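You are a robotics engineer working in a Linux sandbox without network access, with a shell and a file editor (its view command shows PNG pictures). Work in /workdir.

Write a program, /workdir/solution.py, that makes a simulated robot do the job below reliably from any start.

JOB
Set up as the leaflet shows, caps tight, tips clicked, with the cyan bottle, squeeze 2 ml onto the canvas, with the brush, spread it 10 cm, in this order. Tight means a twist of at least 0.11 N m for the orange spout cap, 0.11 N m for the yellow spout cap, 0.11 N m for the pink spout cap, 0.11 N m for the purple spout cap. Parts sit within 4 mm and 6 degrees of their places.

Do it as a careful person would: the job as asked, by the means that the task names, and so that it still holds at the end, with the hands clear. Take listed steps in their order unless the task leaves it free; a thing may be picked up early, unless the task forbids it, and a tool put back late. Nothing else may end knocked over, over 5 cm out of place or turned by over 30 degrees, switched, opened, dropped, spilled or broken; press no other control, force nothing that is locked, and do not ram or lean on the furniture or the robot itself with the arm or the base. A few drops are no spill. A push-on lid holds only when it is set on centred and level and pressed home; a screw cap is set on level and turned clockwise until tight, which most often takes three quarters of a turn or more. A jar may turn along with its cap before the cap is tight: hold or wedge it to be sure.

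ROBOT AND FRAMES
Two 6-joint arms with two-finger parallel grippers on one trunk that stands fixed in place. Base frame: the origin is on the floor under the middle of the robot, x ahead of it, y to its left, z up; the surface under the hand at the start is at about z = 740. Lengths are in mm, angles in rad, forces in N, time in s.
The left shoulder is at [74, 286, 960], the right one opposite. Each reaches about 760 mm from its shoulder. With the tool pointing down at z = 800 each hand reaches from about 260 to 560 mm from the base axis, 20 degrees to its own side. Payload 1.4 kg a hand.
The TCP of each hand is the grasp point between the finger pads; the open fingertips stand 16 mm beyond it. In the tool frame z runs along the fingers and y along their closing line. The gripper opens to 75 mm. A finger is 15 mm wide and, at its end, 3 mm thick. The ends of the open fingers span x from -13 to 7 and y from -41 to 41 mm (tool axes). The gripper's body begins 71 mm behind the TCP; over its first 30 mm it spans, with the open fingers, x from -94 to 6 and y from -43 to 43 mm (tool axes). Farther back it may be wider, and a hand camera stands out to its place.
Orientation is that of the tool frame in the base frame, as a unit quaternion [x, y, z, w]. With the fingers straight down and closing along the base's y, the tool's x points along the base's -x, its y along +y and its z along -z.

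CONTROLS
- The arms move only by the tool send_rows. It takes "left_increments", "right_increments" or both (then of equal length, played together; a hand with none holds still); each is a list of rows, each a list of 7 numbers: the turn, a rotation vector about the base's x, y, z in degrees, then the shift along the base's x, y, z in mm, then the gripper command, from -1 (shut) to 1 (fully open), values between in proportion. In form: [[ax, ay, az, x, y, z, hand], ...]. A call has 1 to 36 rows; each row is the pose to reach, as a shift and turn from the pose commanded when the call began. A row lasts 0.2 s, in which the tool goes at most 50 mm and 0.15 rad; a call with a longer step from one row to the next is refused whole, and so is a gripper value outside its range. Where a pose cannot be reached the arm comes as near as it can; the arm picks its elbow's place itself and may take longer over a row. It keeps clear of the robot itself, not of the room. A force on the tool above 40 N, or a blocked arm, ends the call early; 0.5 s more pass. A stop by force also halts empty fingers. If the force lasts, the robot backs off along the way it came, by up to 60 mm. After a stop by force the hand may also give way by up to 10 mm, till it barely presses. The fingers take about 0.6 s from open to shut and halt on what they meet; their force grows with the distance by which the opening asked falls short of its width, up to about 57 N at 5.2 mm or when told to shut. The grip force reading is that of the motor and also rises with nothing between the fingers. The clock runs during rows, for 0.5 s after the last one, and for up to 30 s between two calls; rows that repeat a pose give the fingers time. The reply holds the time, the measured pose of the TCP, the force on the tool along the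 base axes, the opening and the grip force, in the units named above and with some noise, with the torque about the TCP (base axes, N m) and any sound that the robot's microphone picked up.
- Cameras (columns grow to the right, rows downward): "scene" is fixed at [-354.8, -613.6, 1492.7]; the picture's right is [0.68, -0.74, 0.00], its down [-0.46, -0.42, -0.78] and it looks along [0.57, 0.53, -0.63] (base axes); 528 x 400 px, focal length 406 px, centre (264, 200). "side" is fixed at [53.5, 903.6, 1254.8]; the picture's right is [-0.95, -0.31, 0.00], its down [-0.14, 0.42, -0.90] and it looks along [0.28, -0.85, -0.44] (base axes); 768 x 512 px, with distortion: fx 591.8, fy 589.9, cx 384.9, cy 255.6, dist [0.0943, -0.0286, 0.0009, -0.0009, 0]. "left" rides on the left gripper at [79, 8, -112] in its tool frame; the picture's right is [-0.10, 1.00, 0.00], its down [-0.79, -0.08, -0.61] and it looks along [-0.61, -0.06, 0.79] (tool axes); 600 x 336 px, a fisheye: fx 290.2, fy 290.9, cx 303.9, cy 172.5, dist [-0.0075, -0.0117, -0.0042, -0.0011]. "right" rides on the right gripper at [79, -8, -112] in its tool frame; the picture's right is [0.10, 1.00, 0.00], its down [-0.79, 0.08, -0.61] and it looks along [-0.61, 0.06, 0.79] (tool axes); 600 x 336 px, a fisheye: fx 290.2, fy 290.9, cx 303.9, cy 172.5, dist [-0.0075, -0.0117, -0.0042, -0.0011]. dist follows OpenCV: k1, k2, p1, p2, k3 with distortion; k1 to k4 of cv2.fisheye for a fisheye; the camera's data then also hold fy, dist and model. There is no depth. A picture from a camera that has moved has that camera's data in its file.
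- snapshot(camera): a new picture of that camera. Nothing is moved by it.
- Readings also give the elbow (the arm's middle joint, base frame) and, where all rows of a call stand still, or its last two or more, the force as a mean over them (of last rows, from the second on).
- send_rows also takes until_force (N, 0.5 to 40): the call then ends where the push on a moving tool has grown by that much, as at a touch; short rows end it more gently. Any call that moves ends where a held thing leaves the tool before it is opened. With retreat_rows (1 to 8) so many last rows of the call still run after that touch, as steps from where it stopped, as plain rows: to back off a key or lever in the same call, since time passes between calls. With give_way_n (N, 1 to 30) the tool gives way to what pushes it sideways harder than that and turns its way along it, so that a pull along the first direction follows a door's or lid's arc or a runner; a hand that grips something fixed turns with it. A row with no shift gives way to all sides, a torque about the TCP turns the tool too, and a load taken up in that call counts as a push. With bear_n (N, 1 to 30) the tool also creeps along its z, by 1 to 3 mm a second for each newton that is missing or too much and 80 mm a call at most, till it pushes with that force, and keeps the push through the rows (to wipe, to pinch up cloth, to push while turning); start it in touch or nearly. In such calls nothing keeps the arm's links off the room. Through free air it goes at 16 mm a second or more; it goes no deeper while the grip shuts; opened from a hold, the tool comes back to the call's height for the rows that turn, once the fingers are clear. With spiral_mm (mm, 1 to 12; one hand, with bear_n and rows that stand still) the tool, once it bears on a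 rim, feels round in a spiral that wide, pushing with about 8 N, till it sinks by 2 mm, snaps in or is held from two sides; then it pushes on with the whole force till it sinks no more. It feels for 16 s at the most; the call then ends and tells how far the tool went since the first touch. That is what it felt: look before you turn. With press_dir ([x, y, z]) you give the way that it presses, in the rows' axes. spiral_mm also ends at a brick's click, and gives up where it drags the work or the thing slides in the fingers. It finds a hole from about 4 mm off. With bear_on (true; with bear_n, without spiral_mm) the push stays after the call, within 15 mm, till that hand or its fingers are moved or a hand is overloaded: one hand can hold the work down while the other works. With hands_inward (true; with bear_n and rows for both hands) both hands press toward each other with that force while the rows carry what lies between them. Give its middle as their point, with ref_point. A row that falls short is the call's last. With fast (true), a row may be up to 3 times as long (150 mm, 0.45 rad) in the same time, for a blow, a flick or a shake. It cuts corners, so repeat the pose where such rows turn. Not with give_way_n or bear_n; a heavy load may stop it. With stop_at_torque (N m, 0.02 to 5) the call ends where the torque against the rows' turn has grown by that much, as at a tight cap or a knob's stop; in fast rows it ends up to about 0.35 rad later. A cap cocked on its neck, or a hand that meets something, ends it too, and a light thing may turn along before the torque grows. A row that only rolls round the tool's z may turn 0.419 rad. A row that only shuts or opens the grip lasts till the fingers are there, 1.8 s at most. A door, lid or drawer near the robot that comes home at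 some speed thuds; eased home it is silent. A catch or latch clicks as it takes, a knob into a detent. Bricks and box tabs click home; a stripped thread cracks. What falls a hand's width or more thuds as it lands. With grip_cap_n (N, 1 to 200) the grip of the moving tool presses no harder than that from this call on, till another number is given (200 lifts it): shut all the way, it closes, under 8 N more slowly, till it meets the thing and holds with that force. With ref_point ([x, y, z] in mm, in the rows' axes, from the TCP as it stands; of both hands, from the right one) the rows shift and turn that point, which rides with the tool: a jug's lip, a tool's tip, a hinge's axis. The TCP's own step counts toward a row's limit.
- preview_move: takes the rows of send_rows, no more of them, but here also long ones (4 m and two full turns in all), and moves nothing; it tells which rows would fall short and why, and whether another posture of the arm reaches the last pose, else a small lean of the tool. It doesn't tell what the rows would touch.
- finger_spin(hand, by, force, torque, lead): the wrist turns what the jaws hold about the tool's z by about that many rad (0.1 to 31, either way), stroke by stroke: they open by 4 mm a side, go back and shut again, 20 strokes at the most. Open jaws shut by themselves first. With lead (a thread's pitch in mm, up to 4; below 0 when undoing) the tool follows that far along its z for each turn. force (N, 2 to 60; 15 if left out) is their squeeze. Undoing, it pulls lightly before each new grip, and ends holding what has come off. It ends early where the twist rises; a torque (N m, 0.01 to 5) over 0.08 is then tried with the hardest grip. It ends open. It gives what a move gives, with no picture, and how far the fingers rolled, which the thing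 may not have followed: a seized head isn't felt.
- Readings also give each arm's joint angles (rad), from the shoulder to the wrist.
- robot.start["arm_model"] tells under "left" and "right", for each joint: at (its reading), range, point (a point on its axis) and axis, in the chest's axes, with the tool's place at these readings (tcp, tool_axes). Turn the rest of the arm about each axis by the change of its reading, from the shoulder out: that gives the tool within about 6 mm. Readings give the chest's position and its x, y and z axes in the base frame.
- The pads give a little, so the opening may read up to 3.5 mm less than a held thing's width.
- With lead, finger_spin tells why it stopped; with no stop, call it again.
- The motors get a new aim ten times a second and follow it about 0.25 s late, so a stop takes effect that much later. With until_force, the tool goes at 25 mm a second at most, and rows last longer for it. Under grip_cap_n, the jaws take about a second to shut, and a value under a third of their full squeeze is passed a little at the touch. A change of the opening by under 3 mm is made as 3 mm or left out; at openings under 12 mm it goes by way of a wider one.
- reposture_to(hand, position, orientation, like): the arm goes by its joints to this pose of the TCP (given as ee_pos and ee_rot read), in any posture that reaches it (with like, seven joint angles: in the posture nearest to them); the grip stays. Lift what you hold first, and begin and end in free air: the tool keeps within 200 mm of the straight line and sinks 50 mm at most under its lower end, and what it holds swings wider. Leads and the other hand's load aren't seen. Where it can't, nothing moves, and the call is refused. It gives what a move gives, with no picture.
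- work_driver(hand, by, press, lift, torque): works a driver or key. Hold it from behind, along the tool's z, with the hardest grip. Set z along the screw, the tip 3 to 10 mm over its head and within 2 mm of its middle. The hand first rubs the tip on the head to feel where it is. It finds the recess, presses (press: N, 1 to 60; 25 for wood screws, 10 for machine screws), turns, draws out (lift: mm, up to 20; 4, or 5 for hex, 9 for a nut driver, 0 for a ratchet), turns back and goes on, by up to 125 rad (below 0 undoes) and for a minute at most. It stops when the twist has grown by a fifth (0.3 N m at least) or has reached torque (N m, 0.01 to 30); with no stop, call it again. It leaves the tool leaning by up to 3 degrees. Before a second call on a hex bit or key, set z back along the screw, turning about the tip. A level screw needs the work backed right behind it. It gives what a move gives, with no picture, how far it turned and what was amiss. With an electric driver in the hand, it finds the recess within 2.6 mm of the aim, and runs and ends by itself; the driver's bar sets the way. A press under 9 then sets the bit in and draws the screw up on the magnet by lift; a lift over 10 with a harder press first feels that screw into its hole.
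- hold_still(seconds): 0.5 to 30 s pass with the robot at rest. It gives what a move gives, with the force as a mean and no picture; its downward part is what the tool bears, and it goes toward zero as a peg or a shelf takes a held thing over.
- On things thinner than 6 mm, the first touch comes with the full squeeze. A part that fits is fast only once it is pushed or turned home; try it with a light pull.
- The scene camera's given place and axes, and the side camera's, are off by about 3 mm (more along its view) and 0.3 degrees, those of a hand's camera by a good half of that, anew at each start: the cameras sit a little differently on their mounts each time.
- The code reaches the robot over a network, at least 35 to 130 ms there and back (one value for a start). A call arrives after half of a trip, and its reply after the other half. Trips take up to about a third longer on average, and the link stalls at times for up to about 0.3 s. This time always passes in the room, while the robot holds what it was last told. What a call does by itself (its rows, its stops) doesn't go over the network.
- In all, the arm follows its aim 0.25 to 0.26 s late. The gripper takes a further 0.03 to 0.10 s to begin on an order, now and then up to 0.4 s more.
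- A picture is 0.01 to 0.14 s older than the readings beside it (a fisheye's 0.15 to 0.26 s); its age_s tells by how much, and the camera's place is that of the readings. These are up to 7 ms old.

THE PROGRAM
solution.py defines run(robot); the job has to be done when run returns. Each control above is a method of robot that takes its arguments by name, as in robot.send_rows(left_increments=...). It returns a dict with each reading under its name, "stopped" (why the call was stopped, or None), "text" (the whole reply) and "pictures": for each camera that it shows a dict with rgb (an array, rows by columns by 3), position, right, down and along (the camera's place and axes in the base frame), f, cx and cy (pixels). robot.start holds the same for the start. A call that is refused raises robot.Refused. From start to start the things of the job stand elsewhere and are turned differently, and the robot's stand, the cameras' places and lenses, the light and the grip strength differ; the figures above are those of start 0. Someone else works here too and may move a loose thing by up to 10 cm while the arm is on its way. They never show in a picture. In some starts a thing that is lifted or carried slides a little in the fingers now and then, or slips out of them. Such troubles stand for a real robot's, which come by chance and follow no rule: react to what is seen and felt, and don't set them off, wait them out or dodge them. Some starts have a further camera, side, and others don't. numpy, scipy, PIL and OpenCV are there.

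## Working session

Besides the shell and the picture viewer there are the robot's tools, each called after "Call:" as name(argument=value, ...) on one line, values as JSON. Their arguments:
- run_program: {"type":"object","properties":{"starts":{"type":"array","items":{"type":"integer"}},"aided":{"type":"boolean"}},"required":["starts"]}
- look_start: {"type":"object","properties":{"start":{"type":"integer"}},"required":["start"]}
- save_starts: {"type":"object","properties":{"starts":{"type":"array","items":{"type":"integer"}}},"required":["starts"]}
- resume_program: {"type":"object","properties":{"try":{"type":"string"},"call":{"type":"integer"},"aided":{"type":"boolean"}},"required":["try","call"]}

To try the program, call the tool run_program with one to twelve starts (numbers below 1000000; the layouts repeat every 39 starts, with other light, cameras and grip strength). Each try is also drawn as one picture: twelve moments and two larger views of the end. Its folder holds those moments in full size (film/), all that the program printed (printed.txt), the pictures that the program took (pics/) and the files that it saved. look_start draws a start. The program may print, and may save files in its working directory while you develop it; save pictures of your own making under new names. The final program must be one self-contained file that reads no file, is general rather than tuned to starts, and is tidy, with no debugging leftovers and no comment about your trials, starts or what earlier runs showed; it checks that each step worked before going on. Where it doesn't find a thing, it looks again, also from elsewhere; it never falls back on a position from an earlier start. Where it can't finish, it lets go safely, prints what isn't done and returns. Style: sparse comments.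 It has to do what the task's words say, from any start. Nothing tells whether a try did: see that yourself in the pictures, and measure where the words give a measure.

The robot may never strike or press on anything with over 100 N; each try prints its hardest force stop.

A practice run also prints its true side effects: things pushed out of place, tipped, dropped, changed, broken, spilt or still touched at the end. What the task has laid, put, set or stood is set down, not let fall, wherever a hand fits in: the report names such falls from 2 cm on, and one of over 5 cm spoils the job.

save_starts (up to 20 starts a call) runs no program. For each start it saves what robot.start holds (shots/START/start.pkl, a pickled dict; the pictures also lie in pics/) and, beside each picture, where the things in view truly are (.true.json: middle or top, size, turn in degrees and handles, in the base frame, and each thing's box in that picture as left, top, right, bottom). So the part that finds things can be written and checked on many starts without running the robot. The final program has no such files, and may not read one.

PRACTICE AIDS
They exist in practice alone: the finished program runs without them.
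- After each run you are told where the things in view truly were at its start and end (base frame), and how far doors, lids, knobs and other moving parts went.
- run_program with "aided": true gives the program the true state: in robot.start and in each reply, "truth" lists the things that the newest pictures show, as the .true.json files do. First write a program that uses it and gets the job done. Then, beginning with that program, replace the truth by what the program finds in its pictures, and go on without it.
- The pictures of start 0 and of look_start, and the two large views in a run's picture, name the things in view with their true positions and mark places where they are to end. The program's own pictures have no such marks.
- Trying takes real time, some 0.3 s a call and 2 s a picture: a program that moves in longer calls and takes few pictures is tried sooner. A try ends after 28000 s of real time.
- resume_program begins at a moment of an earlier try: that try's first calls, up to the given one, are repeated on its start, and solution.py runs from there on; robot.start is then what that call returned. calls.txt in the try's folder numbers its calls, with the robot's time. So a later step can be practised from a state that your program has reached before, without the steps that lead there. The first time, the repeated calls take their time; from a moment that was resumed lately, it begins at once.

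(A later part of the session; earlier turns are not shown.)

```bash
cd /workdir/w; cat src/e_world.py
```

```text
# ---------------------------------------------------------------- what is known of the room

PARKED = {"left": np.array([0.35, 0.0, 1.6, 1.25, 0.0, 0.0]), "right": np.array([-0.15, 0.0, 1.6, 1.25, 0.0, 0.0])}
SURVEY = {"left": [(290, 90, 960, -35, -5), (290, 240, 960, -20, -8), (280, 380, 960, 10, -8), (420, 250, 960, -60, 25),
                   (380, 160, 940, -10, 15)],
          "right": [(290, -90, 975, 35, -3), (280, -270, 975, 20, -5), (270, -400, 975, -10, -5), (440, -320, 975, 0, 12),
                    (430, -230, 975, 65, 25), (400, -160, 975, 10, 15)]}


def postures():
    """Many tool poses from the arm's foot, from which to choose one to look from."""
    q = np.random.default_rng(2).uniform((-1.3, -0.6, 0.6, -0.6, -1.1, -1.6), (1.3, 1.3, 2.4, 1.45, 1.1, 1.6), (150000, 6))
    tools = links(q[joint_room(q) > 0.06])[-1]
    return tools[(tools[:, 0, 3] > 130) & (np.abs(tools[:, 2, 3] - 50) < 150) & (tools[:, 2, 2] < -0.3)]


POSTURES = postures()


def crowding(clearance):
    return np.where(clearance > 0, (7 / (np.abs(clearance) + 1.5)) ** 2, np.inf)


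class World:
    """The arms, the things, and the ways of looking at them and of moving among them."""

    def __init__(self, robot):
        self.robot, self.calibration = robot, Calibration()
        self.arms = [Arm(robot, self.calibration, side) for side in FEET]
        self.tray = Thing("tray", "tray")
        self.tray.put(self.calibration.tray())
        self.canvas, self.brush = Thing("canvas", "canvas", "marble"), Thing("brush", "brush", "orange")
        self.cyan, self.cup = Thing("cyan bottle", "squeeze bottle", "teal"), Thing("drip cup", "cup", "hollow")
        self.risers = [Thing("riser", "riser", "sky") for _ in FRAMES]
        self.bottles, self.caps, self.tips = ([Thing(f"{colour} {kind}", kind, colour) for colour in COLOURS]
                                              for kind in ("bottle", "cap", "tip"))
        self.things = [self.canvas, self.brush, *self.risers, self.cyan, *self.bottles, self.cup, *self.caps, *self.tips]
        self.fixtures = [self.tray]
        self.plate = Thing("base plate", "room", pieces=[block((-90, 172), (-445, 445), (790, 862))])
        self.plate.put(np.eye(4))
        self.room = [self.plate]
        self.white, self.deepest = {}, 155.0

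    def other(self, arm):
        return self.arms[arm is self.arms[0]]

    def solids(self, *without):
        return [thing for thing in self.fixtures + self.things if thing.local is not None
                and not any(thing is left or thing.rides_on(left) for left in without)]

    def standing(self, *without):
        """What may hide a thing in a picture."""
        return ([thing for thing in self.solids(*without) if thing in self.fixtures or not thing.lost]
                + [arm.fingers() for arm in self.arms])

    def on_table(self, place):
        x, y = apply(inverse(self.tray.pose), place)[0, :2]
        return -215 < x < 340 and abs(y) < 700 and not (-80 < x < 175 and abs(y) < 170)

    # Looking

    def look(self, arm):
        """Takes a picture and learns from the tray in it where the camera is."""
        picture = self.robot.snapshot(camera=arm.side)["pictures"][arm.side]
        arm.q = solve_joints(inverse(FEET[arm.side]) @ View.stated_pose(picture) @ inverse(MOUNTS[arm.side]))
        view = View(picture, *self.calibration.expect(arm.side, arm.q, arm.drift))
        view.arm, view.q, view.drift = arm, arm.q, arm.drift
        view.clear &= 1 - view.silhouette(finger_hulls(arm.gap), 3, self.calibration.mount(arm.side))
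        centres, radii = (rows[2 * len(FINGER_BALLS):] for rows in self.other(arm).balls(self.other(arm).q, 0, False))
        for pixel, size in zip(view.project(centres), radii / norm(centres - view.eye) * view.focal[0]):
            cv2.circle(view.clear, tuple(map(int, pixel)), int(1.1 * size) + 2, 0, -1)
        view.white = self.white.get(arm.side, view.white)
        view.placed = self.place_view(view)
        if view.placed:
            arm.trim = self.calibration.trim(arm.side, arm.q, arm.drift, view.pose)
            if arm.side not in self.white and view.balance(apply(self.tray.pose, BARE_TABLE)):
                self.white[arm.side] = view.white
        else:
            view.pose = arm.pose @ self.calibration.mount(arm.side)
            view.doubt = spread(0.7, 0.15)
        DEV.viewed(self, view)  # dev
        return view

    def place_view(self, view):
        """Fits a view to the tray, which may have slid; tells whether that worked."""
        calibration, tray, state = self.calibration, self.tray.pose, (view.arm.side, view.q, view.drift)
        hidden = view.silhouette([hull for thing in self.solids() + [self.other(view.arm).fingers()]
                                  if thing is not self.tray and norm(thing.pose[:2, 3] - view.eye[:2]) < 700 for hull in thing.hulls()], 2)
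        saved = calibration.covariance.copy()
        best = None
        for slide in (0, 4, 50):
            calibration.loosen_tray(slide, slide / 5)
            view.pose, view.doubt = calibration.expect(*state)
            vague = view.doubt.diagonal()[:3].max() > 3 ** 2 or view.doubt.diagonal()[3:].max() > (0.7 * DEG) ** 2
            start = None
            if view.doubt.diagonal()[:3].max() > 12 ** 2 or view.doubt.diagonal()[3:].max() > (1.2 * DEG) ** 2:
                start = nudged(view.pose, search(lambda x: tray_match(view, tray, nudged(view.pose, x), hidden), view.doubt))
            fit = fit_camera(view, tray, start, hidden, (8, 5, 3, 2) if vague else (5, 3, 2))
            if fit is None:
                break
            step = difference(fit[0], view.pose)
            surprise = step @ np.linalg.solve(view.doubt, step)
            DEV.note("tray", slide, fit[3], surprise, step * (1, 1, 1, 57.3, 57.3, 57.3))  # dev
            if fit[3] > (0.7 if slide > 10 else 0.55) and surprise < 25:
                best = fit
                break
        if best is None:
            calibration.covariance = saved
            view.pose, view.doubt = calibration.expect(*state)
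            return False
        view.doubt = np.linalg.inv(np.linalg.inv(view.doubt) + best[1]) + spread(0.15, 0.03)
        view.pose = calibration.learn(*state, *best[:3])
        self.tray.put(calibration.tray())
        return True

    def seek(self, thing, views, within=np.inf):
        """Searches the views for a thing, near its last place if asked; tells whether it was found."""
        others = self.standing(thing)

        def allowed(place):
            return (self.on_table(place) and (thing.local is None or norm(place - thing.pose[:3, 3]) < within)
                    and all(other.distance(place[None] + (0, 0, 8))[0] > 4 for other in others))

        found = find(thing, views, thing.level, others, allowed)
        DEV.note("seek", thing.name, found and (round(float(found[0]), 2), found[1][:3, 3]))  # dev
        if found is None or found[0] < thing.convincing:
            return False
        thing.put(found[1])
        thing.doubt, thing.lost = found[2], False
        return True

    def refit(self, thing, view, slide=4.0, wide=False):
        """Measures a standing thing anew. Gives None if it is out of sight, else whether it is there."""
        others = self.standing(thing)
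        doubt = resting(thing, slide)
        pose, doubt = track(thing, doubt, [view], others) if wide else fit_thing(thing, thing.pose, doubt, [view], others)
        score, count = likeness(thing, pose, [view], others)
        DEV.note("refit", thing.name, score, count, difference(pose, thing.pose) * (1, 1, 1, 57.3, 57.3, 57.3), np.sqrt(doubt.diagonal()[:2]))  # dev
        if count < 10:
            return None
        if score < thing.convincing:
            return False
        thing.put(pose, thing.carrier)
        thing.doubt, thing.lost = doubt, False
        return True

    def gauge(self, doubts, views):
        """Measures things together with the cameras; each has its own doubt against what carries it."""
        things = list(doubts)
        owners = things + [view.arm for view in views]
        poses = [thing.pose for thing in things] + [view.pose for view in views]
        chain = np.eye(6 * len(owners)).reshape(len(owners), 6, -1)
        for i, thing in enumerate(things):
            if thing.carrier in owners:
                j = owners.index(thing.carrier)
                chain[i] += lever(poses[i][:3, 3] - poses[j][:3, 3]) @ chain[j]
                if j >= len(things):
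                    poses[i] = poses[j] @ inverse(self.calibration.mount(thing.carrier.side)) @ thing.local
        chain = chain.reshape(6 * len(owners), -1)
        doubt = chain @ block_diag(*doubts.values(), *(view.doubt for view in views)) @ chain.T
        found, covariance = adjust(things, poses[:len(things)], doubt, views, self.standing())
        for i, owner in enumerate(owners): DEV.note("   gauge", getattr(owner, "name", None) or owner.side, difference(found[i], poses[i]) * D6, np.sqrt(covariance.diagonal()[6 * i:6 * i + 6]) * D6)  # dev
        for view, pose in zip(views, found[len(things):]):
            view.pose, view.arm.trim = pose, self.calibration.trim(view.arm.side, view.q, view.drift, pose)
        for thing, pose in zip(things, found):
            thing.put(pose, thing.carrier)
        for view in views: DEV.draw(self, view, "gauge", things)  # dev

    def look_both(self, arm):
        """A view from the other hand and one from this one, both placed against the tray as it is now."""
        first, tray = self.look(self.other(arm)), self.tray.pose
        second = self.look(arm)
        if first.placed:
            first.pose = self.tray.pose @ inverse(tray) @ first.pose
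        return [first, second]

    def review(self, view):
        """Checks the loose things in a view and follows those that have been moved."""
        for thing in self.things:
            if thing.carrier is None and not thing.lost and norm(thing.pose[:3, 3] - view.eye) < 480:
                score, count = likeness(thing, thing.pose, [view], self.standing(thing))
                if count >= 16 and score < 0.6 * thing.convincing and self.refit(thing, view) is False:
                    thing.lost = True
        for thing in self.things:
            if thing.lost:
                self.seek(thing, [view], 140)

    def viewpoints(self, arm, middle, without, floor, across=False, margin=0.0):
        """Joint angles from which the hand's camera has a free sight of a place, the best first.

        It looks from above, or else across the other camera's line of sight. With a margin, that much around
        the place must be clear of the other hand and of its load.
        """
        partner, mount = self.other(arm), self.calibration.mount(arm.side)
        tools = np.vstack([arm.target[None], self.calibration.foot(arm.side) @ POSTURES])
        x, y, z = apply(inverse(tools @ mount), middle)[:, 0].T
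        good = (np.abs(x) < 0.8 * z) & (y > -0.42 * z) & (y * z < 0.6 * x ** 2 - 0.25 * z ** 2) & (z > 170)
        good &= tools[:, 2, 3] > floor
        q, eyes, aside = arm.motors(tools[good]), (tools[good] @ mount)[:, :3, 3], (x / z)[good]
        reach = norm(eyes - middle)
        rays = (middle - eyes) / reach[:, None]
        way = joint_way(q, arm.goal)
        cost = reach / 100 + np.abs(aside) + way / 400 + (way > 5) + 0.25 * (q[:, 4:] ** 2).sum(1)
        if across:
            sight = middle - (partner.pose @ self.calibration.mount(partner.side))[:3, 3]
            cost += 2.5 / (norm(np.cross(rays, sight / norm(sight))) + 0.01) + 4 * (rays[:, 2] + 0.5) ** 2
        else:
            cost += 4 * (1 + rays[:, 2])
        centres, radii = partner.balls(partner.q, partner.gap, margin > 0)
        along = (centres - middle) @ rays.T
        gaps = np.sqrt(np.maximum(norm(centres - middle)[:, None] ** 2 - np.minimum(along, 0) ** 2, 0)) - radii[:, None]
        cost += np.interp(gaps.min(0), (-3, 4 + margin, 12 + margin), (6, 1, 0))
        best = np.argsort(np.where(joint_room(q) > 0.03, cost, np.inf))[:400]
        q, eyes, cost = q[best], eyes[best], cost[best]
        rays, reach = rays[best], reach[best]  # dev
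        for other in self.solids(*self.arms, *without):
            start, ends = apply(inverse(other.pose), middle)[0], apply(inverse(other.pose), eyes)
            for grow, price in (4.0, 4.0), (15.0, 1.0):
                cost += price * np.any([pierces(piece, start, ends, grow, False) for piece in other.pieces], 0)
        roomy = self.clearance(arm, q, 30, partner=across or partner.held is not None) > 20 if len(q) else []
        DEV.note("   viewpoints", arm.side, across, len(q), np.sum(roomy), np.sort(cost[roomy])[:3], rays[roomy][cost[roomy].argmin()] if np.any(roomy) else "", reach[roomy][cost[roomy].argmin()] if np.any(roomy) else "")  # dev
        return q[roomy][np.argsort(cost[roomy])]

    def nearest(self, place):
        return min(self.arms, key=lambda arm: norm(FEET[arm.side][:3, 3] - place))

    def look_at(self, place, without=(), floor=TABLE + 185):
        """Looks at a place from above with a free hand, the nearer if it can; gives None if neither can."""
        for arm in self.nearest(place), self.other(self.nearest(place)):
            for choice in self.viewpoints(arm, place, without, floor)[:1] if arm.held is None else ():
                self.travel(arm, choice, 10)
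                view = self.look(arm)
                self.review(view)
                return view
        return None

    def inspect(self, thing, slide=4.0):
        """Looks at a thing from above and measures it; tells whether it is there."""
        view = self.look_at(apply(thing.pose, thing.middle)[0], (thing,), thing.level + 185)
        there = None if view is None else self.refit(thing, view, slide)
        thing.lost = thing.lost if there is None else not there
        return not thing.lost

    def hunt(self, thing, looks=30):
        """Looks for a lost thing, first around its last place and then all over the table."""
        places = apply(self.tray.pose, grid(np.arange(-170, 300, 90), np.arange(-630, 631, 90), [TABLE]))
        last = self.tray.pose[:3, 3] + (0, -250, TABLE) if thing.local is None else thing.pose[:3, 3]
        places = np.vstack([last, places[np.argsort(norm(places - last))]])
        for _ in range(looks):
            if len(places) == 0:
                break
            view = self.look_at(places[0] + (0, 0, 10), (thing,), TABLE + 210)
            places = places[1:]
            if view is not None:
                if (not thing.lost or self.seek(thing, [view])) and self.inspect(thing):
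                    self.furnish()
                    return True
                hidden = view.silhouette([hull for other in self.standing(thing, self.tray) for hull in other.hulls()], 4)
                seen = view.sees(places) & (view.sample(hidden, view.project(places), False) == 0) if len(places) else []
                places = places[~(seen & (norm(places - view.eye) < 340))] if len(places) else places
        return False

    def locate(self, thing, accuracy=2.0):
        """Makes sure of a loose thing's place, and looks for others that have gone missing."""
        for other in self.things:
            if other.lost and other.local is not None and other is not thing and not self.hunt(other, 4):
                other.local = None
        if not thing.lost and thing.doubt[:2, :2].trace() > accuracy ** 2:
            self.inspect(thing)
        if thing.lost and not self.hunt(thing):
            raise Failed(f"the {thing.name} was not found")

    def watch(self, worker, middle, without, across=True, margin=0.0):
        """Brings the free hand's camera to where it sees what the working hand does at a place."""
        arm = self.other(worker)
        for choice in self.viewpoints(arm, middle, without, TABLE + 130, across, margin)[:60:20]:
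            corners = self.route(arm, choice, arm.gap)[1] if joint_way(arm.goal, choice) > 5 else ()
            if corners is not None:
                if len(corners):
                    self.go(arm, corners, 10)
                return True
        return False

    def survey(self):
        """Calibrates both hands on the tray and finds the things."""
        views = []
        for arm in self.arms:
            self.go(arm, PARKED[arm.side], 10, 0)
        for swing in 0, 15, -15:
            for arm in self.arms:
                if arm.side not in self.white:
                    for x, y, z, azimuth, tilt in SURVEY[arm.side]:
                        self.go(arm, arm.motors(hand_pose((x, y, z), (azimuth + swing) * DEG, (tilt + abs(swing) / 2) * DEG)))
                        views.append(self.look(arm))
                    self.go(arm, PARKED[arm.side], rest=0)
        if len(self.white) < 2:
            raise Failed("the tray was not found")
        for view in views:
            view.white, view.cache = self.white[view.arm.side], {}
            view.placed = view.placed or self.place_view(view)
        for view in views:
            view.pose, view.doubt = self.calibration.expect(view.arm.side, view.q, view.drift)
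            fit = fit_camera(view, self.tray.pose)
            if fit is not None and fit[3] > 0.55:
                view.pose = fit[0]
        for thing in self.things:
            self.seek(thing, views)
        self.furnish()
        DEV.surveyed(self, views)  # dev

    def furnish(self):
        """Adds the canvas's stand, the wall and the room that the leaflet may take."""
        tray = self.tray.pose
        self.deepest = max([apply(inverse(tray), thing.pose[:3, 3])[0, 0] for thing in self.things if not thing.lost] + [self.deepest])
        wedges = [Piece([(x + dx, y, TABLE + z) for y in ys for dx, z in ((0, 0), (125, 280), (300, 0), (300, 280))])
                  for x, ys in ((183, (-190, 300)), (self.deepest + 35, (-360, -190)))]
        behind = Thing("leaflet", "room", pieces=wedges + [block((-300, 500), (-800, -720), (TABLE, 1400))])
        behind.put(tray)
        self.room = [self.plate, behind]
        if not self.canvas.lost and len(self.fixtures) == 1:
            stand = Thing("stand", "stand")
            stand.put(self.canvas.pose @ shift(0, 0, -50))
            self.fixtures = [self.tray, stand]

    # Moving

    def clearance(self, arm, q, gap, without=(), load=True, partner=True):
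        """The least distance between the arm and the room, for each set of joint angles."""
        centres, radii = arm.balls(q, gap, load)
        above = centres[..., 2] - radii - TABLE
        # The fingertips may go right down to the table.
        above[..., :8] += 12
        least = above.min(-1)
        low, high = centres.min((0, 1)) - 90, centres.max((0, 1)) + 90
        for thing in self.solids(arm, *without) + self.room:
            middle = apply(thing.pose, thing.middle)[0]
            if norm(middle - np.clip(middle, low, high)) < thing.radius:
                least = np.minimum(least, (thing.distance(centres) - radii).min(-1))
        if partner:
            there, sizes = self.other(arm).balls(self.other(arm).q, self.other(arm).gap)
            apart = cdist(centres.reshape(-1, 3), there[18:]) - sizes[18:]
            least = np.minimum(least, (apart.min(1).reshape(centres.shape[:2]) - radii).min(-1) - 30)
        return least

    def route(self, arm, goal, gap):
        """A short and roomy way in joint space: its cost beyond that of the straight way, and its corners."""
        ends = np.array([arm.goal, goal])
        poses = self.calibration.tool(arm.side, ends)
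        upright = arm.held is not None and lean(poses @ arm.held.local).max() < 8 * DEG
        inward = (FEET[arm.side][:3, 3] - poses[:, :3, 3]) * (1, 1, 0)
        inward /= norm(inward)[:, None]
        rng = np.random.default_rng(1)
        lifts = grid((0, 35, 80, 130), (0, 35, 80, 130))
        plain = np.zeros((len(lifts), 2, 3))
        plain[..., 2] = lifts
        varied = rng.uniform(0, 120, (40, 2, 1)) * inward + rng.uniform((-25, -25, 20), (25, 25, 220), (40, 2, 3))
        best = np.inf, None
        for offsets in (plain, varied):
            vias = np.clip(arm.motors(shift(*np.moveaxis(offsets, -1, 0)) @ poses), JOINT_LOW + 0.02, JOINT_HIGH - 0.02)
            for pair in vias:
                corners = np.vstack([ends[0], pair, ends[1]])
                length = np.r_[0, np.cumsum(joint_way(corners[:-1], corners[1:]) + 1e-6)]
                if length[-1] / 100 > best[0]:
                    continue
                at = np.linspace(0, length[-1], 3 + int(length[-1] / 22))[1:-1]
                q = np.stack([np.interp(at, length, c) for c in corners.T], 1)
                allowance = np.clip(18 - 0.3 * np.minimum(at, length[-1] - at), 0, None)
                cost = length[-1] / 100 + 3 * crowding(self.clearance(arm, q, gap) - 10 + allowance).max()
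                if upright:
                    cost += (lean(self.calibration.tool(arm.side, q) @ arm.held.local).max() / (14 * DEG)) ** 4
                if cost < best[0]:
                    best = cost, corners[1:]
            if best[0] < joint_way(*ends) / 100 + 4:
                break
        return best[0] - joint_way(*ends) / 100, best[1]

    def travel(self, arm, goal, opening=None, insist=True, rest=1):
        """Takes an arm to joint angles. With `insist`, the other arm is parked if it is in the way."""
        if joint_way(arm.goal, goal) < 5:
            return
        other, gap = self.other(arm), max(arm.gap, opening or 0)
        insist = insist and other.held is None and joint_way(other.goal, PARKED[other.side]) > 20
        crowded = insist and self.clearance(arm, goal[None], gap, [self.tray, *self.things])[0] < 25
        cost, corners = (np.inf, None) if crowded else self.route(arm, goal, gap)
        if insist and cost > 6:
            self.travel(other, PARKED[other.side], insist=False, rest=0)
            cost, corners = self.route(arm, goal, gap)
        if corners is None:
            raise Failed("no free way for the arm")
        self.go(arm, corners, opening, rest)

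    def go(self, arm, corners, opening=None, rest=1):
        arm.trim = np.zeros(6)
        if not arm.follow(corners, 40.0 if arm.held is None else 30.0, opening=opening, rest=rest):
            raise Failed("the arm was stopped on its way")
```

```bash
cd /workdir/w; cat src/f_hands.py
```

```text
# ---------------------------------------------------------------- picking up and setting down

# Width between the fingers, height of their lowest corner, squeeze, weight.
GRIPS = {"riser": (35.5, 46.0, 25.0, 0.1), "bottle": (23.6, 97.0, 30.0, 1.0), "cap": (32.0, 2.5, 30.0, 0.0),
         "tip": (13.0, 8.0, 200.0, 0.0), "cup": (47.5, 42.0, 6.0, 0.1), "squeeze bottle": (45.0, 52.0, 2.0, 1.0),
         "canvas": (18.0, 0.0, 200.0, 1.0), "brush": (20.0, 1.5, 200.0, 0.2)}
TILTS = np.array([-16, -8, 0, 8, 16, 24, 31, 37, 42, 46, 50, 55, 60, 66, 72]) * DEG
RISE = 32.0
CANT = 5 * DEG


def holds_of(thing, tilts=TILTS):
    """Tool poses in a thing's frame, one for each tilt."""
    height = GRIPS[thing.kind][1] + 5.5 * (np.abs(np.sin(tilts)) + np.cos(tilts))
    return hand_pose(np.outer(height, (0, 0, 1)), 0.0, tilts) @ shift(0, 0, -11)


def spins_of(thing):
    return turn("z", np.arange(thing.fold) * 2 * np.pi / thing.fold)


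def clear_of(thing, tool, share=1.0):
    """Where the open hand comes from and goes back to: above the thing, or behind it if it is taken from the side."""
    if thing.kind in ("squeeze bottle", "canvas"):
        return tool @ shift(0, 0, -48 * share)
    return shift(0, 0, RISE * share) @ tool


def canted(angle):
    """Tips a riser onto its front left foot, or with a negative angle onto the right one."""
    angle = np.asarray(angle, float)[..., None]
    corner = np.where(angle < 0, (22.3, -22.3, 0), (22.3, 22.3, 0))
    return swung(np.eye(4), corner, np.cross((0, 0, 1), corner) * np.abs(angle) / norm(corner)[..., None])


class Site:
    """Where a thing is to go: a pose on a carrier, entered from above by some depth."""

    def __init__(self, carrier, local, depth=0.0, keyed=False):
        self.carrier, self.local, self.depth, self.keyed = carrier, local, depth, keyed

    @property
    def pose(self):
        return self.local if self.carrier is None else self.carrier.pose @ self.local


class Hands(World):
    """Takes things from place to place."""

    # Planning

    def rate_way(self, arm, tools, gap, without, load=False):
        """The cost of going through tool poses; their first axis runs along the way."""
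        q = arm.motors(tools)
        room = joint_room(q).min(0)
        good, cost = room > 0.0, np.full(room.shape, np.inf)
        if good.any():
            clearance = self.clearance(arm, q[:, good].reshape(-1, 6), gap, without, load, False)
            cost[good] = (crowding(clearance.reshape(len(q), -1).min(0) - 1) + (0.12 / (room[good] + 0.02)) ** 2
                          + 0.25 * (q[0, good, 4:] ** 2).sum(-1))
        return cost

    def rate(self, arm, thing, site, holds):
        """The cost of working on a thing at a site, for each hold and each spin of the thing."""
        poses = site.pose @ spins_of(thing)
        tools = poses @ holds[:, None]
        way = [tools, clear_of(thing, tools, 0.7), shift(0, 0, RISE + site.depth) @ tools]
        if thing.kind == "riser" and site.depth:
            way.append(shift(0, 0, 12) @ poses @ canted(CANT) @ holds[:, None])
        return self.rate_way(arm, np.array(way), GRIPS[thing.kind][0] + 14, (thing,)) + (np.pi - lean(tools)) ** 2

    def spots(self, thing, count):
        """Free places on the table that both arms can reach."""
        places = apply(self.tray.pose, grid(np.arange(-170, 130, 30), np.arange(-390, 391, 30), [TABLE]))
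        free = np.min([other.distance(places + (0, 0, height)) for other in self.solids(thing) + self.room for height in (8, 50)], 0)
        reach = np.max([norm(places[:, :2] - foot[:2, 3]) for foot in FEET.values()], 0)
        cost = crowding((free - 28) / 3) + (reach / 480) ** 6
        chosen = []
        while len(chosen) < count and np.isfinite(cost.min()):
            chosen.append(places[cost.argmin()])
            cost[norm(places - chosen[-1]) < 55] = np.inf
        return chosen

    def leg(self, thing, start, end):
        """The best way for one arm to take a thing from site to site: (cost, arm, hold)."""
        holds, best = holds_of(thing), (np.inf, None, None)
        for arm in self.arms:
            there = self.rate(arm, thing, end, holds).min(1)
            if there.min() < best[0]:
                cost = self.rate(arm, thing, start, holds) + there[:, None]
                tilt, spin = np.unravel_index(cost.argmin(), cost.shape)
                if cost.min() < best[0]:
                    best = cost.min(), arm, spins_of(thing)[spin] @ holds[tilt]
        return best

    def plan(self, thing, site):
        """The next move of a thing toward its site, straight or by way of a stop: (cost, arm, hold, site)."""
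        start = Site(None, thing.pose)
        best = *self.leg(thing, start, site), site
        for place in self.spots(thing, 5) if best[0] > 10 else ():
            for angle in (0, 30, 60) if thing.fold == 4 else (0,):
                stop = Site(None, shift(*place) @ turn("z", angle * DEG))
                cost, arm, hold = self.leg(thing, start, stop)
                if cost + 6 < best[0]:
                    cost += 6 + self.leg(thing, stop, site)[0]
                    best = (cost, arm, hold, stop) if cost < best[0] else best
        DEV.note("plan", thing.name, best[0], best[1] and best[1].side, "direct" if best[3] is site else best[3].pose[:2, 3], best[1] and 180 - lean(best[2]) / DEG)  # dev
        if best[1] is None:
            raise Failed(f"the {thing.name} cannot be reached")
        return best

    # Measuring

    def in_hand(self, arm, slide, swing):
        """The doubt of a held thing, which can slide and swing between the pads."""
        axes = np.kron(np.eye(2), arm.pose[:3, :3]) @ lever(arm.held.local[:3, 3] - (0, 0, 11))
        return axes @ spread((slide, 0.7, slide), (0.3, swing, 0.3)) @ axes.T

    def stack(self, thing):
        """The doubts of a thing in the rack and of those under it, the lowest first."""
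        if thing is None or thing is self.tray:
            return {}
        own = spread((1.2, 1.2, 0.3), (0.1, 0.1, 0.01)) if thing.carrier is self.tray else spread(0.2, (0.2, 0.2, 0.01))
        return {**self.stack(thing.carrier), thing: own}

    def views_of(self, arm, watched):
        return self.look_both(arm) if watched else [self.look(arm)]

    def own_sight(self, arm, view):
        """The held thing's pose in the tool frame as the hand's own camera shows it, and its covariance."""
        view = copy.copy(view)
        view.pose, view.doubt = arm.pose @ self.calibration.mount(arm.side), spread(0.01, 0.001)
        pose, covariance = track(arm.held, self.in_hand(arm, 5.0, 7.0), [view], self.standing())
        return inverse(arm.pose) @ pose, covariance

    def measure(self, arm, carrier, watched, slide=1.2, swing=0.5):
        """Measures how the held thing lies in the hand, which is as it was taken unless it has clearly slid."""
        thing, views = arm.held, self.views_of(arm, watched)
        thing.local = arm.grasp
        others, doubt, slid = self.standing(), self.in_hand(arm, slide, swing), False
        if arm.seen is not None:
            seen, covariance = self.own_sight(arm, views[-1])
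            step = difference(arm.pose @ seen, arm.pose @ arm.seen)
            slid = step @ np.linalg.solve(2 * covariance + self.in_hand(arm, 0.5, 0.5), step) > 25
            DEV.note("  own?", thing.name, step @ np.linalg.solve(2 * covariance + self.in_hand(arm, 0.5, 0.5), step), np.r_[arm.pose[:3, :3].T @ step[:3], arm.pose[:3, :3].T @ step[3:]] * D6, np.sqrt(covariance.diagonal()) * D6, "SLID" * int(slid))  # dev
            if slid:
                thing.local, arm.seen, doubt = seen @ inverse(arm.seen) @ arm.grasp, seen, doubt + 2 * covariance
        kept = fit_thing(thing, thing.pose, doubt, views, others)[0]
        pose = track(thing, self.in_hand(arm, 5.0, 7.0), views, others)[0]
        gain = likeness(thing, pose, views, others)[0] - likeness(thing, kept, views, others)[0]
        DEV.note("  both?", thing.name, gain, np.r_[arm.pose[:3, :3].T @ difference(pose, thing.pose)[:3], arm.pose[:3, :3].T @ difference(pose, thing.pose)[3:]] * D6, "SLID" * int(gain > 0.12))  # dev
        if gain > 0.12:
            thing.put(pose, arm)
        self.gauge({**self.stack(carrier), thing: doubt}, views)
        if slid or gain > 0.12:
            arm.grasp = thing.local
        DEV.note("measured", thing.name, likeness(thing, thing.pose, views, self.standing()), thing.pose[:3, 3], "lean", lean(thing.pose) / DEG, DEV.true(thing))  # dev

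    # Acting

    def pick(self, arm, thing, hold):
        width, _, squeeze, weight = GRIPS[thing.kind]
        if thing.fold > 1:
            spin = turn("z", np.arctan2(-hold[0, 1], hold[1, 1]))
            thing.local, hold = thing.local @ spin, inverse(spin) @ hold
            thing.home = None if thing.home is None else thing.home @ spin
        planned = thing.pose
        self.travel(arm, arm.motors(clear_of(thing, planned @ hold)), width + 14)
        view = self.look(arm)
        there = self.refit(thing, view, max(1.5, np.sqrt(thing.doubt[:2, :2].trace())))
        if there is False:
            there = self.refit(thing, view, 8.0, wide=True)
        DEV.draw(self, view, "pick", [thing])  # dev
        thing.lost = there is False
        step = difference(thing.pose, planned)
        self.review(view)
        if there is False or norm(step[:3]) > 10 or abs(step[5]) > 12 * DEG:
            raise Failed(f"the {thing.name} has been moved")
        tool = thing.pose @ hold
        arm.settle(clear_of(thing, tool, 0.19))
        arm.glide(clear_of(thing, tool, -0.07), 4.0)
        miss = difference(tool, arm.pose)
        DEV.note("at grasp", miss[:3], DEV.true(thing), thing.pose[:3, 3])  # dev
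        if norm(miss[:3]) < 7:
            arm.grip(0, squeeze)
        if abs(arm.gap - width + 1) > 4:
            arm.grip(width + 14)
            arm.glide(clear_of(thing, arm.target))
            thing.lost = True
            raise Failed(f"the fingers missed the {thing.name}")
        thing.home = thing.pose if thing.home is None else thing.home
        offset = (inverse(tool) @ arm.pose)[:3, 3]
        arm.take(thing, shift(-offset[0], 0, -offset[2]) @ inverse(hold))
        arm.seen = self.own_sight(arm, self.look(arm))[0]
        DEV.note("  seen", difference(arm.seen, arm.grasp) * D6)  # dev
        arm.glide(shift(0, 0, RISE) @ arm.target, force=(0, 0, weight))

    def bring(self, arm, site):
        """Carries the held thing above its site; gives the tool's pose as a function of the thing's place there."""
        thing = arm.held
        cost = self.rate(arm, thing, site, inverse(thing.local)[None])[0, :1 if site.keyed else None]
        if np.isinf(cost.min()):
            raise Failed(f"the {thing.name} cannot be brought to its place")
        spin = spins_of(thing)[cost.argmin()]

        def tool(height, x=0.0, y=0.0, cant=0.0):
            return site.pose @ spin @ shift(x, y, height) @ canted(cant) @ inverse(thing.local)

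        self.travel(arm, arm.motors(tool(site.depth + 24)))
        return tool

    def line_up(self, arm, site, watched, pose, tolerance):
        """Settles at a pose, which is a function of what has been measured, till the cameras agree."""
        for _ in range(4):
            arm.settle(pose())
            self.measure(arm, site.carrier, watched)
            DEV.note("lined up", difference(arm.pose, pose())[:3])  # dev
            if norm(difference(arm.pose, pose())[:2]) < tolerance:
                break

    def enter(self, arm, site, tool, watched, attempt):
        """Lowers a round thing lightly into the site, circling after a first attempt; tells whether it went in."""
        self.line_up(arm, site, watched, lambda: tool(site.depth + 6), 1.8)
        radius = (0, 1.8, 3.0, 4.0)[attempt % 4]
        row = np.arange(22 if radius else 12)
        height = np.interp(row, (1, 9), (site.depth + 5, max(site.depth - 12, -3)))
        circle = np.interp(row, (5, 10, 16, 20), (0, 0.6, 1, 0)) * radius * np.exp(0.9j * row)
        arm.wiggle(arm.motors(tool(height, circle.real, circle.imag)), np.interp(row, (0, len(row) - 4, len(row)), (1.2, 1.3, 0.4)))
        DEV.note("entered", attempt, difference(arm.pose, tool(0))[:3])  # dev
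        return difference(arm.pose, tool(0))[2] < max(site.depth - 7, site.depth / 2)

    def seat(self, arm, site, tool, watched, attempt):
        """Dips one foot of a riser into the frame, slides it into the corner, eases off each wall and rights it."""
        side = -1 if attempt % 2 and joint_room(arm.motors(tool(12, cant=-CANT))) > 0.02 else 1
        self.line_up(arm, site, watched, lambda: tool(site.depth + 5, -2.5, -2.5 * side, side * CANT), 2.5)
        keys = np.array([(0, 9, -2.5, -2.5, 1), (5, 1, -2.5, -2.5, 1), (10, 0, 3, 4.5, 1), (14, -0.5, -2.5, 4.5, 1), (17, -0.5, 2.5, 4.5, 1),
                         (21, -1, 2.5, -2, 0.8), (24, -1, 0.5, 1, 0.3), (28, -2, 0, 0, 0)])
        row = np.arange(29)
        height, x, y, cant = (np.interp(row, keys[:, 0], column) for column in keys.T[1:])
        arm.wiggle(arm.motors(tool(height, x, y * side, cant * side * CANT)), np.interp(row, (0, 25, 29), (1.2, 1.3, 0.4)))
        DEV.note("entered", attempt, difference(arm.pose, tool(0))[:3])  # dev
        return difference(arm.pose, tool(0))[2] < site.depth / 2

    def click(self, arm, site, tool, watched, attempt):
        """Sets a push fit on and presses it home; tells whether it snapped."""
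        x, y = [(0, 0), (0, 0), (-1.3, 0), (1.3, 0), (0, 1.3), (0, -1.3)][attempt % 6]
        self.line_up(arm, site, watched, lambda: tool(site.depth + 5, x, y), 1.3)
        arm.wiggle(arm.motors(tool(np.linspace(site.depth + 4, site.depth - 0.5, 8), x, y)), np.linspace(1.4, 0.5, 8))
        DEV.note("slipped on", attempt, difference(arm.pose, tool(0, x, y)) * D6)  # dev
        if norm(difference(arm.pose, tool(0, x, y))[:2]) > 2.2:
            return False
        for press in 14, 20:
            shares = np.array([0.04, 0.12, 0.25, 0.4, 0.55, 0.7, 0.85, 1, 1, 0.8, 0.6, 0.4, 0.2, 0])
            heights = np.interp(np.arange(len(shares)), (1, 7), (site.depth - 0.5, 0)) - press * shares / 8
            arm.play(arm.motors(tool(heights, x, y)), force=np.outer(press * shares, (0, 0, -1)), rest=1)
            miss = difference(arm.pose, tool(0, x, y))
            DEV.note("pressed", press, miss * D6)  # dev
            if "snap" in arm.heard:
                return True
            if miss[2] < 3 or norm(miss[:2]) > 3.5:
                break
        self.measure(arm, site.carrier, watched)
        miss = difference(arm.held.pose, site.pose)
        return miss[2] < 2 and norm(miss[:2]) < 2.5

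    def set_down(self, arm, site):
        thing = arm.held
        tool = self.bring(arm, site)
        watched = site.depth > 0 and self.watch(arm, site.pose[:3, 3] + (0, 0, site.depth + 18), (site.carrier,))
        self.measure(arm, site.carrier, watched)
        if site.depth:
            insert = {"riser": self.seat, "tip": self.click}.get(thing.kind, self.enter)
            for attempt in range(8):
                if insert(arm, site, tool, watched, attempt):
                    break
                arm.glide(tool(site.depth + 8))
            else:
                raise Failed(f"the {thing.name} does not go into its place")
        else:
            arm.settle(tool(6))
        arm.glide(tool(-3), 5.0, force=(0, 0, -1), rest=1)
        DEV.note("down", difference(arm.pose, tool(0)) * D6)  # dev
        self.calibration.loosen_tray(0.5, 0.1)
        place = site.pose[:3, 3] if site.depth else (*thing.pose[:2, 3], site.pose[2, 3])
        arm.forget(shift(*place) @ turn("z", heading(thing.pose)), site.carrier)
        arm.grip(GRIPS[thing.kind][0] + 12)
        arm.glide(clear_of(thing, arm.target), force=np.zeros(3))
        if site.depth:
            self.confirm(thing, site, self.views_of(arm, watched))

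    def confirm(self, thing, site, views):
        """Checks that a thing sits in its site; if not, notes where it is and fails."""
        self.gauge({**self.stack(site.carrier), thing: spread((1.5, 1.5, 2.5), (1.5, 1.5, 3 if thing.fold < 5 else 0.01))}, views)
        score, count = likeness(thing, thing.pose, views, self.standing())
        miss = difference(thing.pose, site.pose)
        DEV.note("PLACED", thing.name, score, count, miss[:3], lean(thing.pose) / DEG, DEV.true(thing))  # dev
        seated = norm(miss[:2]) < 3.5 and miss[2] < 3.2
        thing.put(shift(*thing.pose[:2, 3], site.pose[2, 3] + (0 if seated else miss[2])) @ turn("z", heading(thing.pose)), site.carrier)
        if count >= 10 and score < 0.7 * thing.convincing:
            thing.put(shift(*thing.pose[:2, 3], thing.level))
            thing.lost = True
        if thing.lost or not seated:
            raise Failed(f"the {thing.name} does not sit in its place")

    def move(self, thing, site):
        for _ in range(3):
            self.locate(thing, 1.0 if thing.kind == "tip" else 2.0)
            _, arm, hold, end = self.plan(thing, site)
            self.pick(arm, thing, hold)
            self.set_down(arm, end)
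            if end is site:
                return
        raise Failed(f"the {thing.name} cannot be brought to its place")

    # Recovering

    def put_away(self, arm):
        """Sets the held thing down where it came from, or else on a free spot."""
        thing = arm.held
        spots = [Site(None, shift(*place)) for place in self.spots(thing, 3) if thing.fold > 1]
        for site in [Site(None, thing.home, keyed=thing is self.cyan)] + spots:
            try:
                return self.set_down(arm, site)
            except Failed:
                if arm.held is None:
                    return

    def back_off(self, arm):
        """Takes the hand up, or else back, if it is close to anything."""
        if self.clearance(arm, arm.q[None], arm.gap)[0] < 12:
            if arm.held is None:
                arm.grip(arm.gap + 12)
            poses = nudged(arm.pose, np.c_[np.outer((0, 0.5, 1), -30 * arm.pose[:3, 2]) + (0, 0, 40), np.zeros((3, 3))])
            reachable = poses[joint_room(arm.motors(poses)) > 0]
            if len(reachable):
                arm.glide(reachable[0], force=np.zeros(3))

    def recover(self):
        """Leaves both hands empty and clear of the things, as far as that can be done."""
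        for arm in self.arms:
            with contextlib.suppress(Failed):
                self.back_off(arm)
                if arm.held is not None:
                    self.put_away(arm)

    def insist(self, step, *arguments):
        """Repeats a step that went wrong, after getting the hands free."""
        for remaining in reversed(range(5)):
            try:
                return step(*arguments)
            except Failed as trouble:
                DEV.note("TROUBLE", trouble)  # dev
                self.recover()
                if not remaining or any(arm.held for arm in self.arms):
                    raise

    def withdraw(self):
        """Lowers what a hand still holds till it touches, lets it go, and parks both hands."""
        for arm in self.arms:
            with contextlib.suppress(Failed):
                if arm.held is not None:
                    height = apply(arm.held.pose, arm.held.points)[:, 2].min() - TABLE
                    arm.glide(shift(0, 0, -height - 5) @ arm.target, 5.0, until_force=8)
                    arm.forget(arm.held.pose)
                    self.back_off(arm)
                self.travel(arm, PARKED[arm.side])
```

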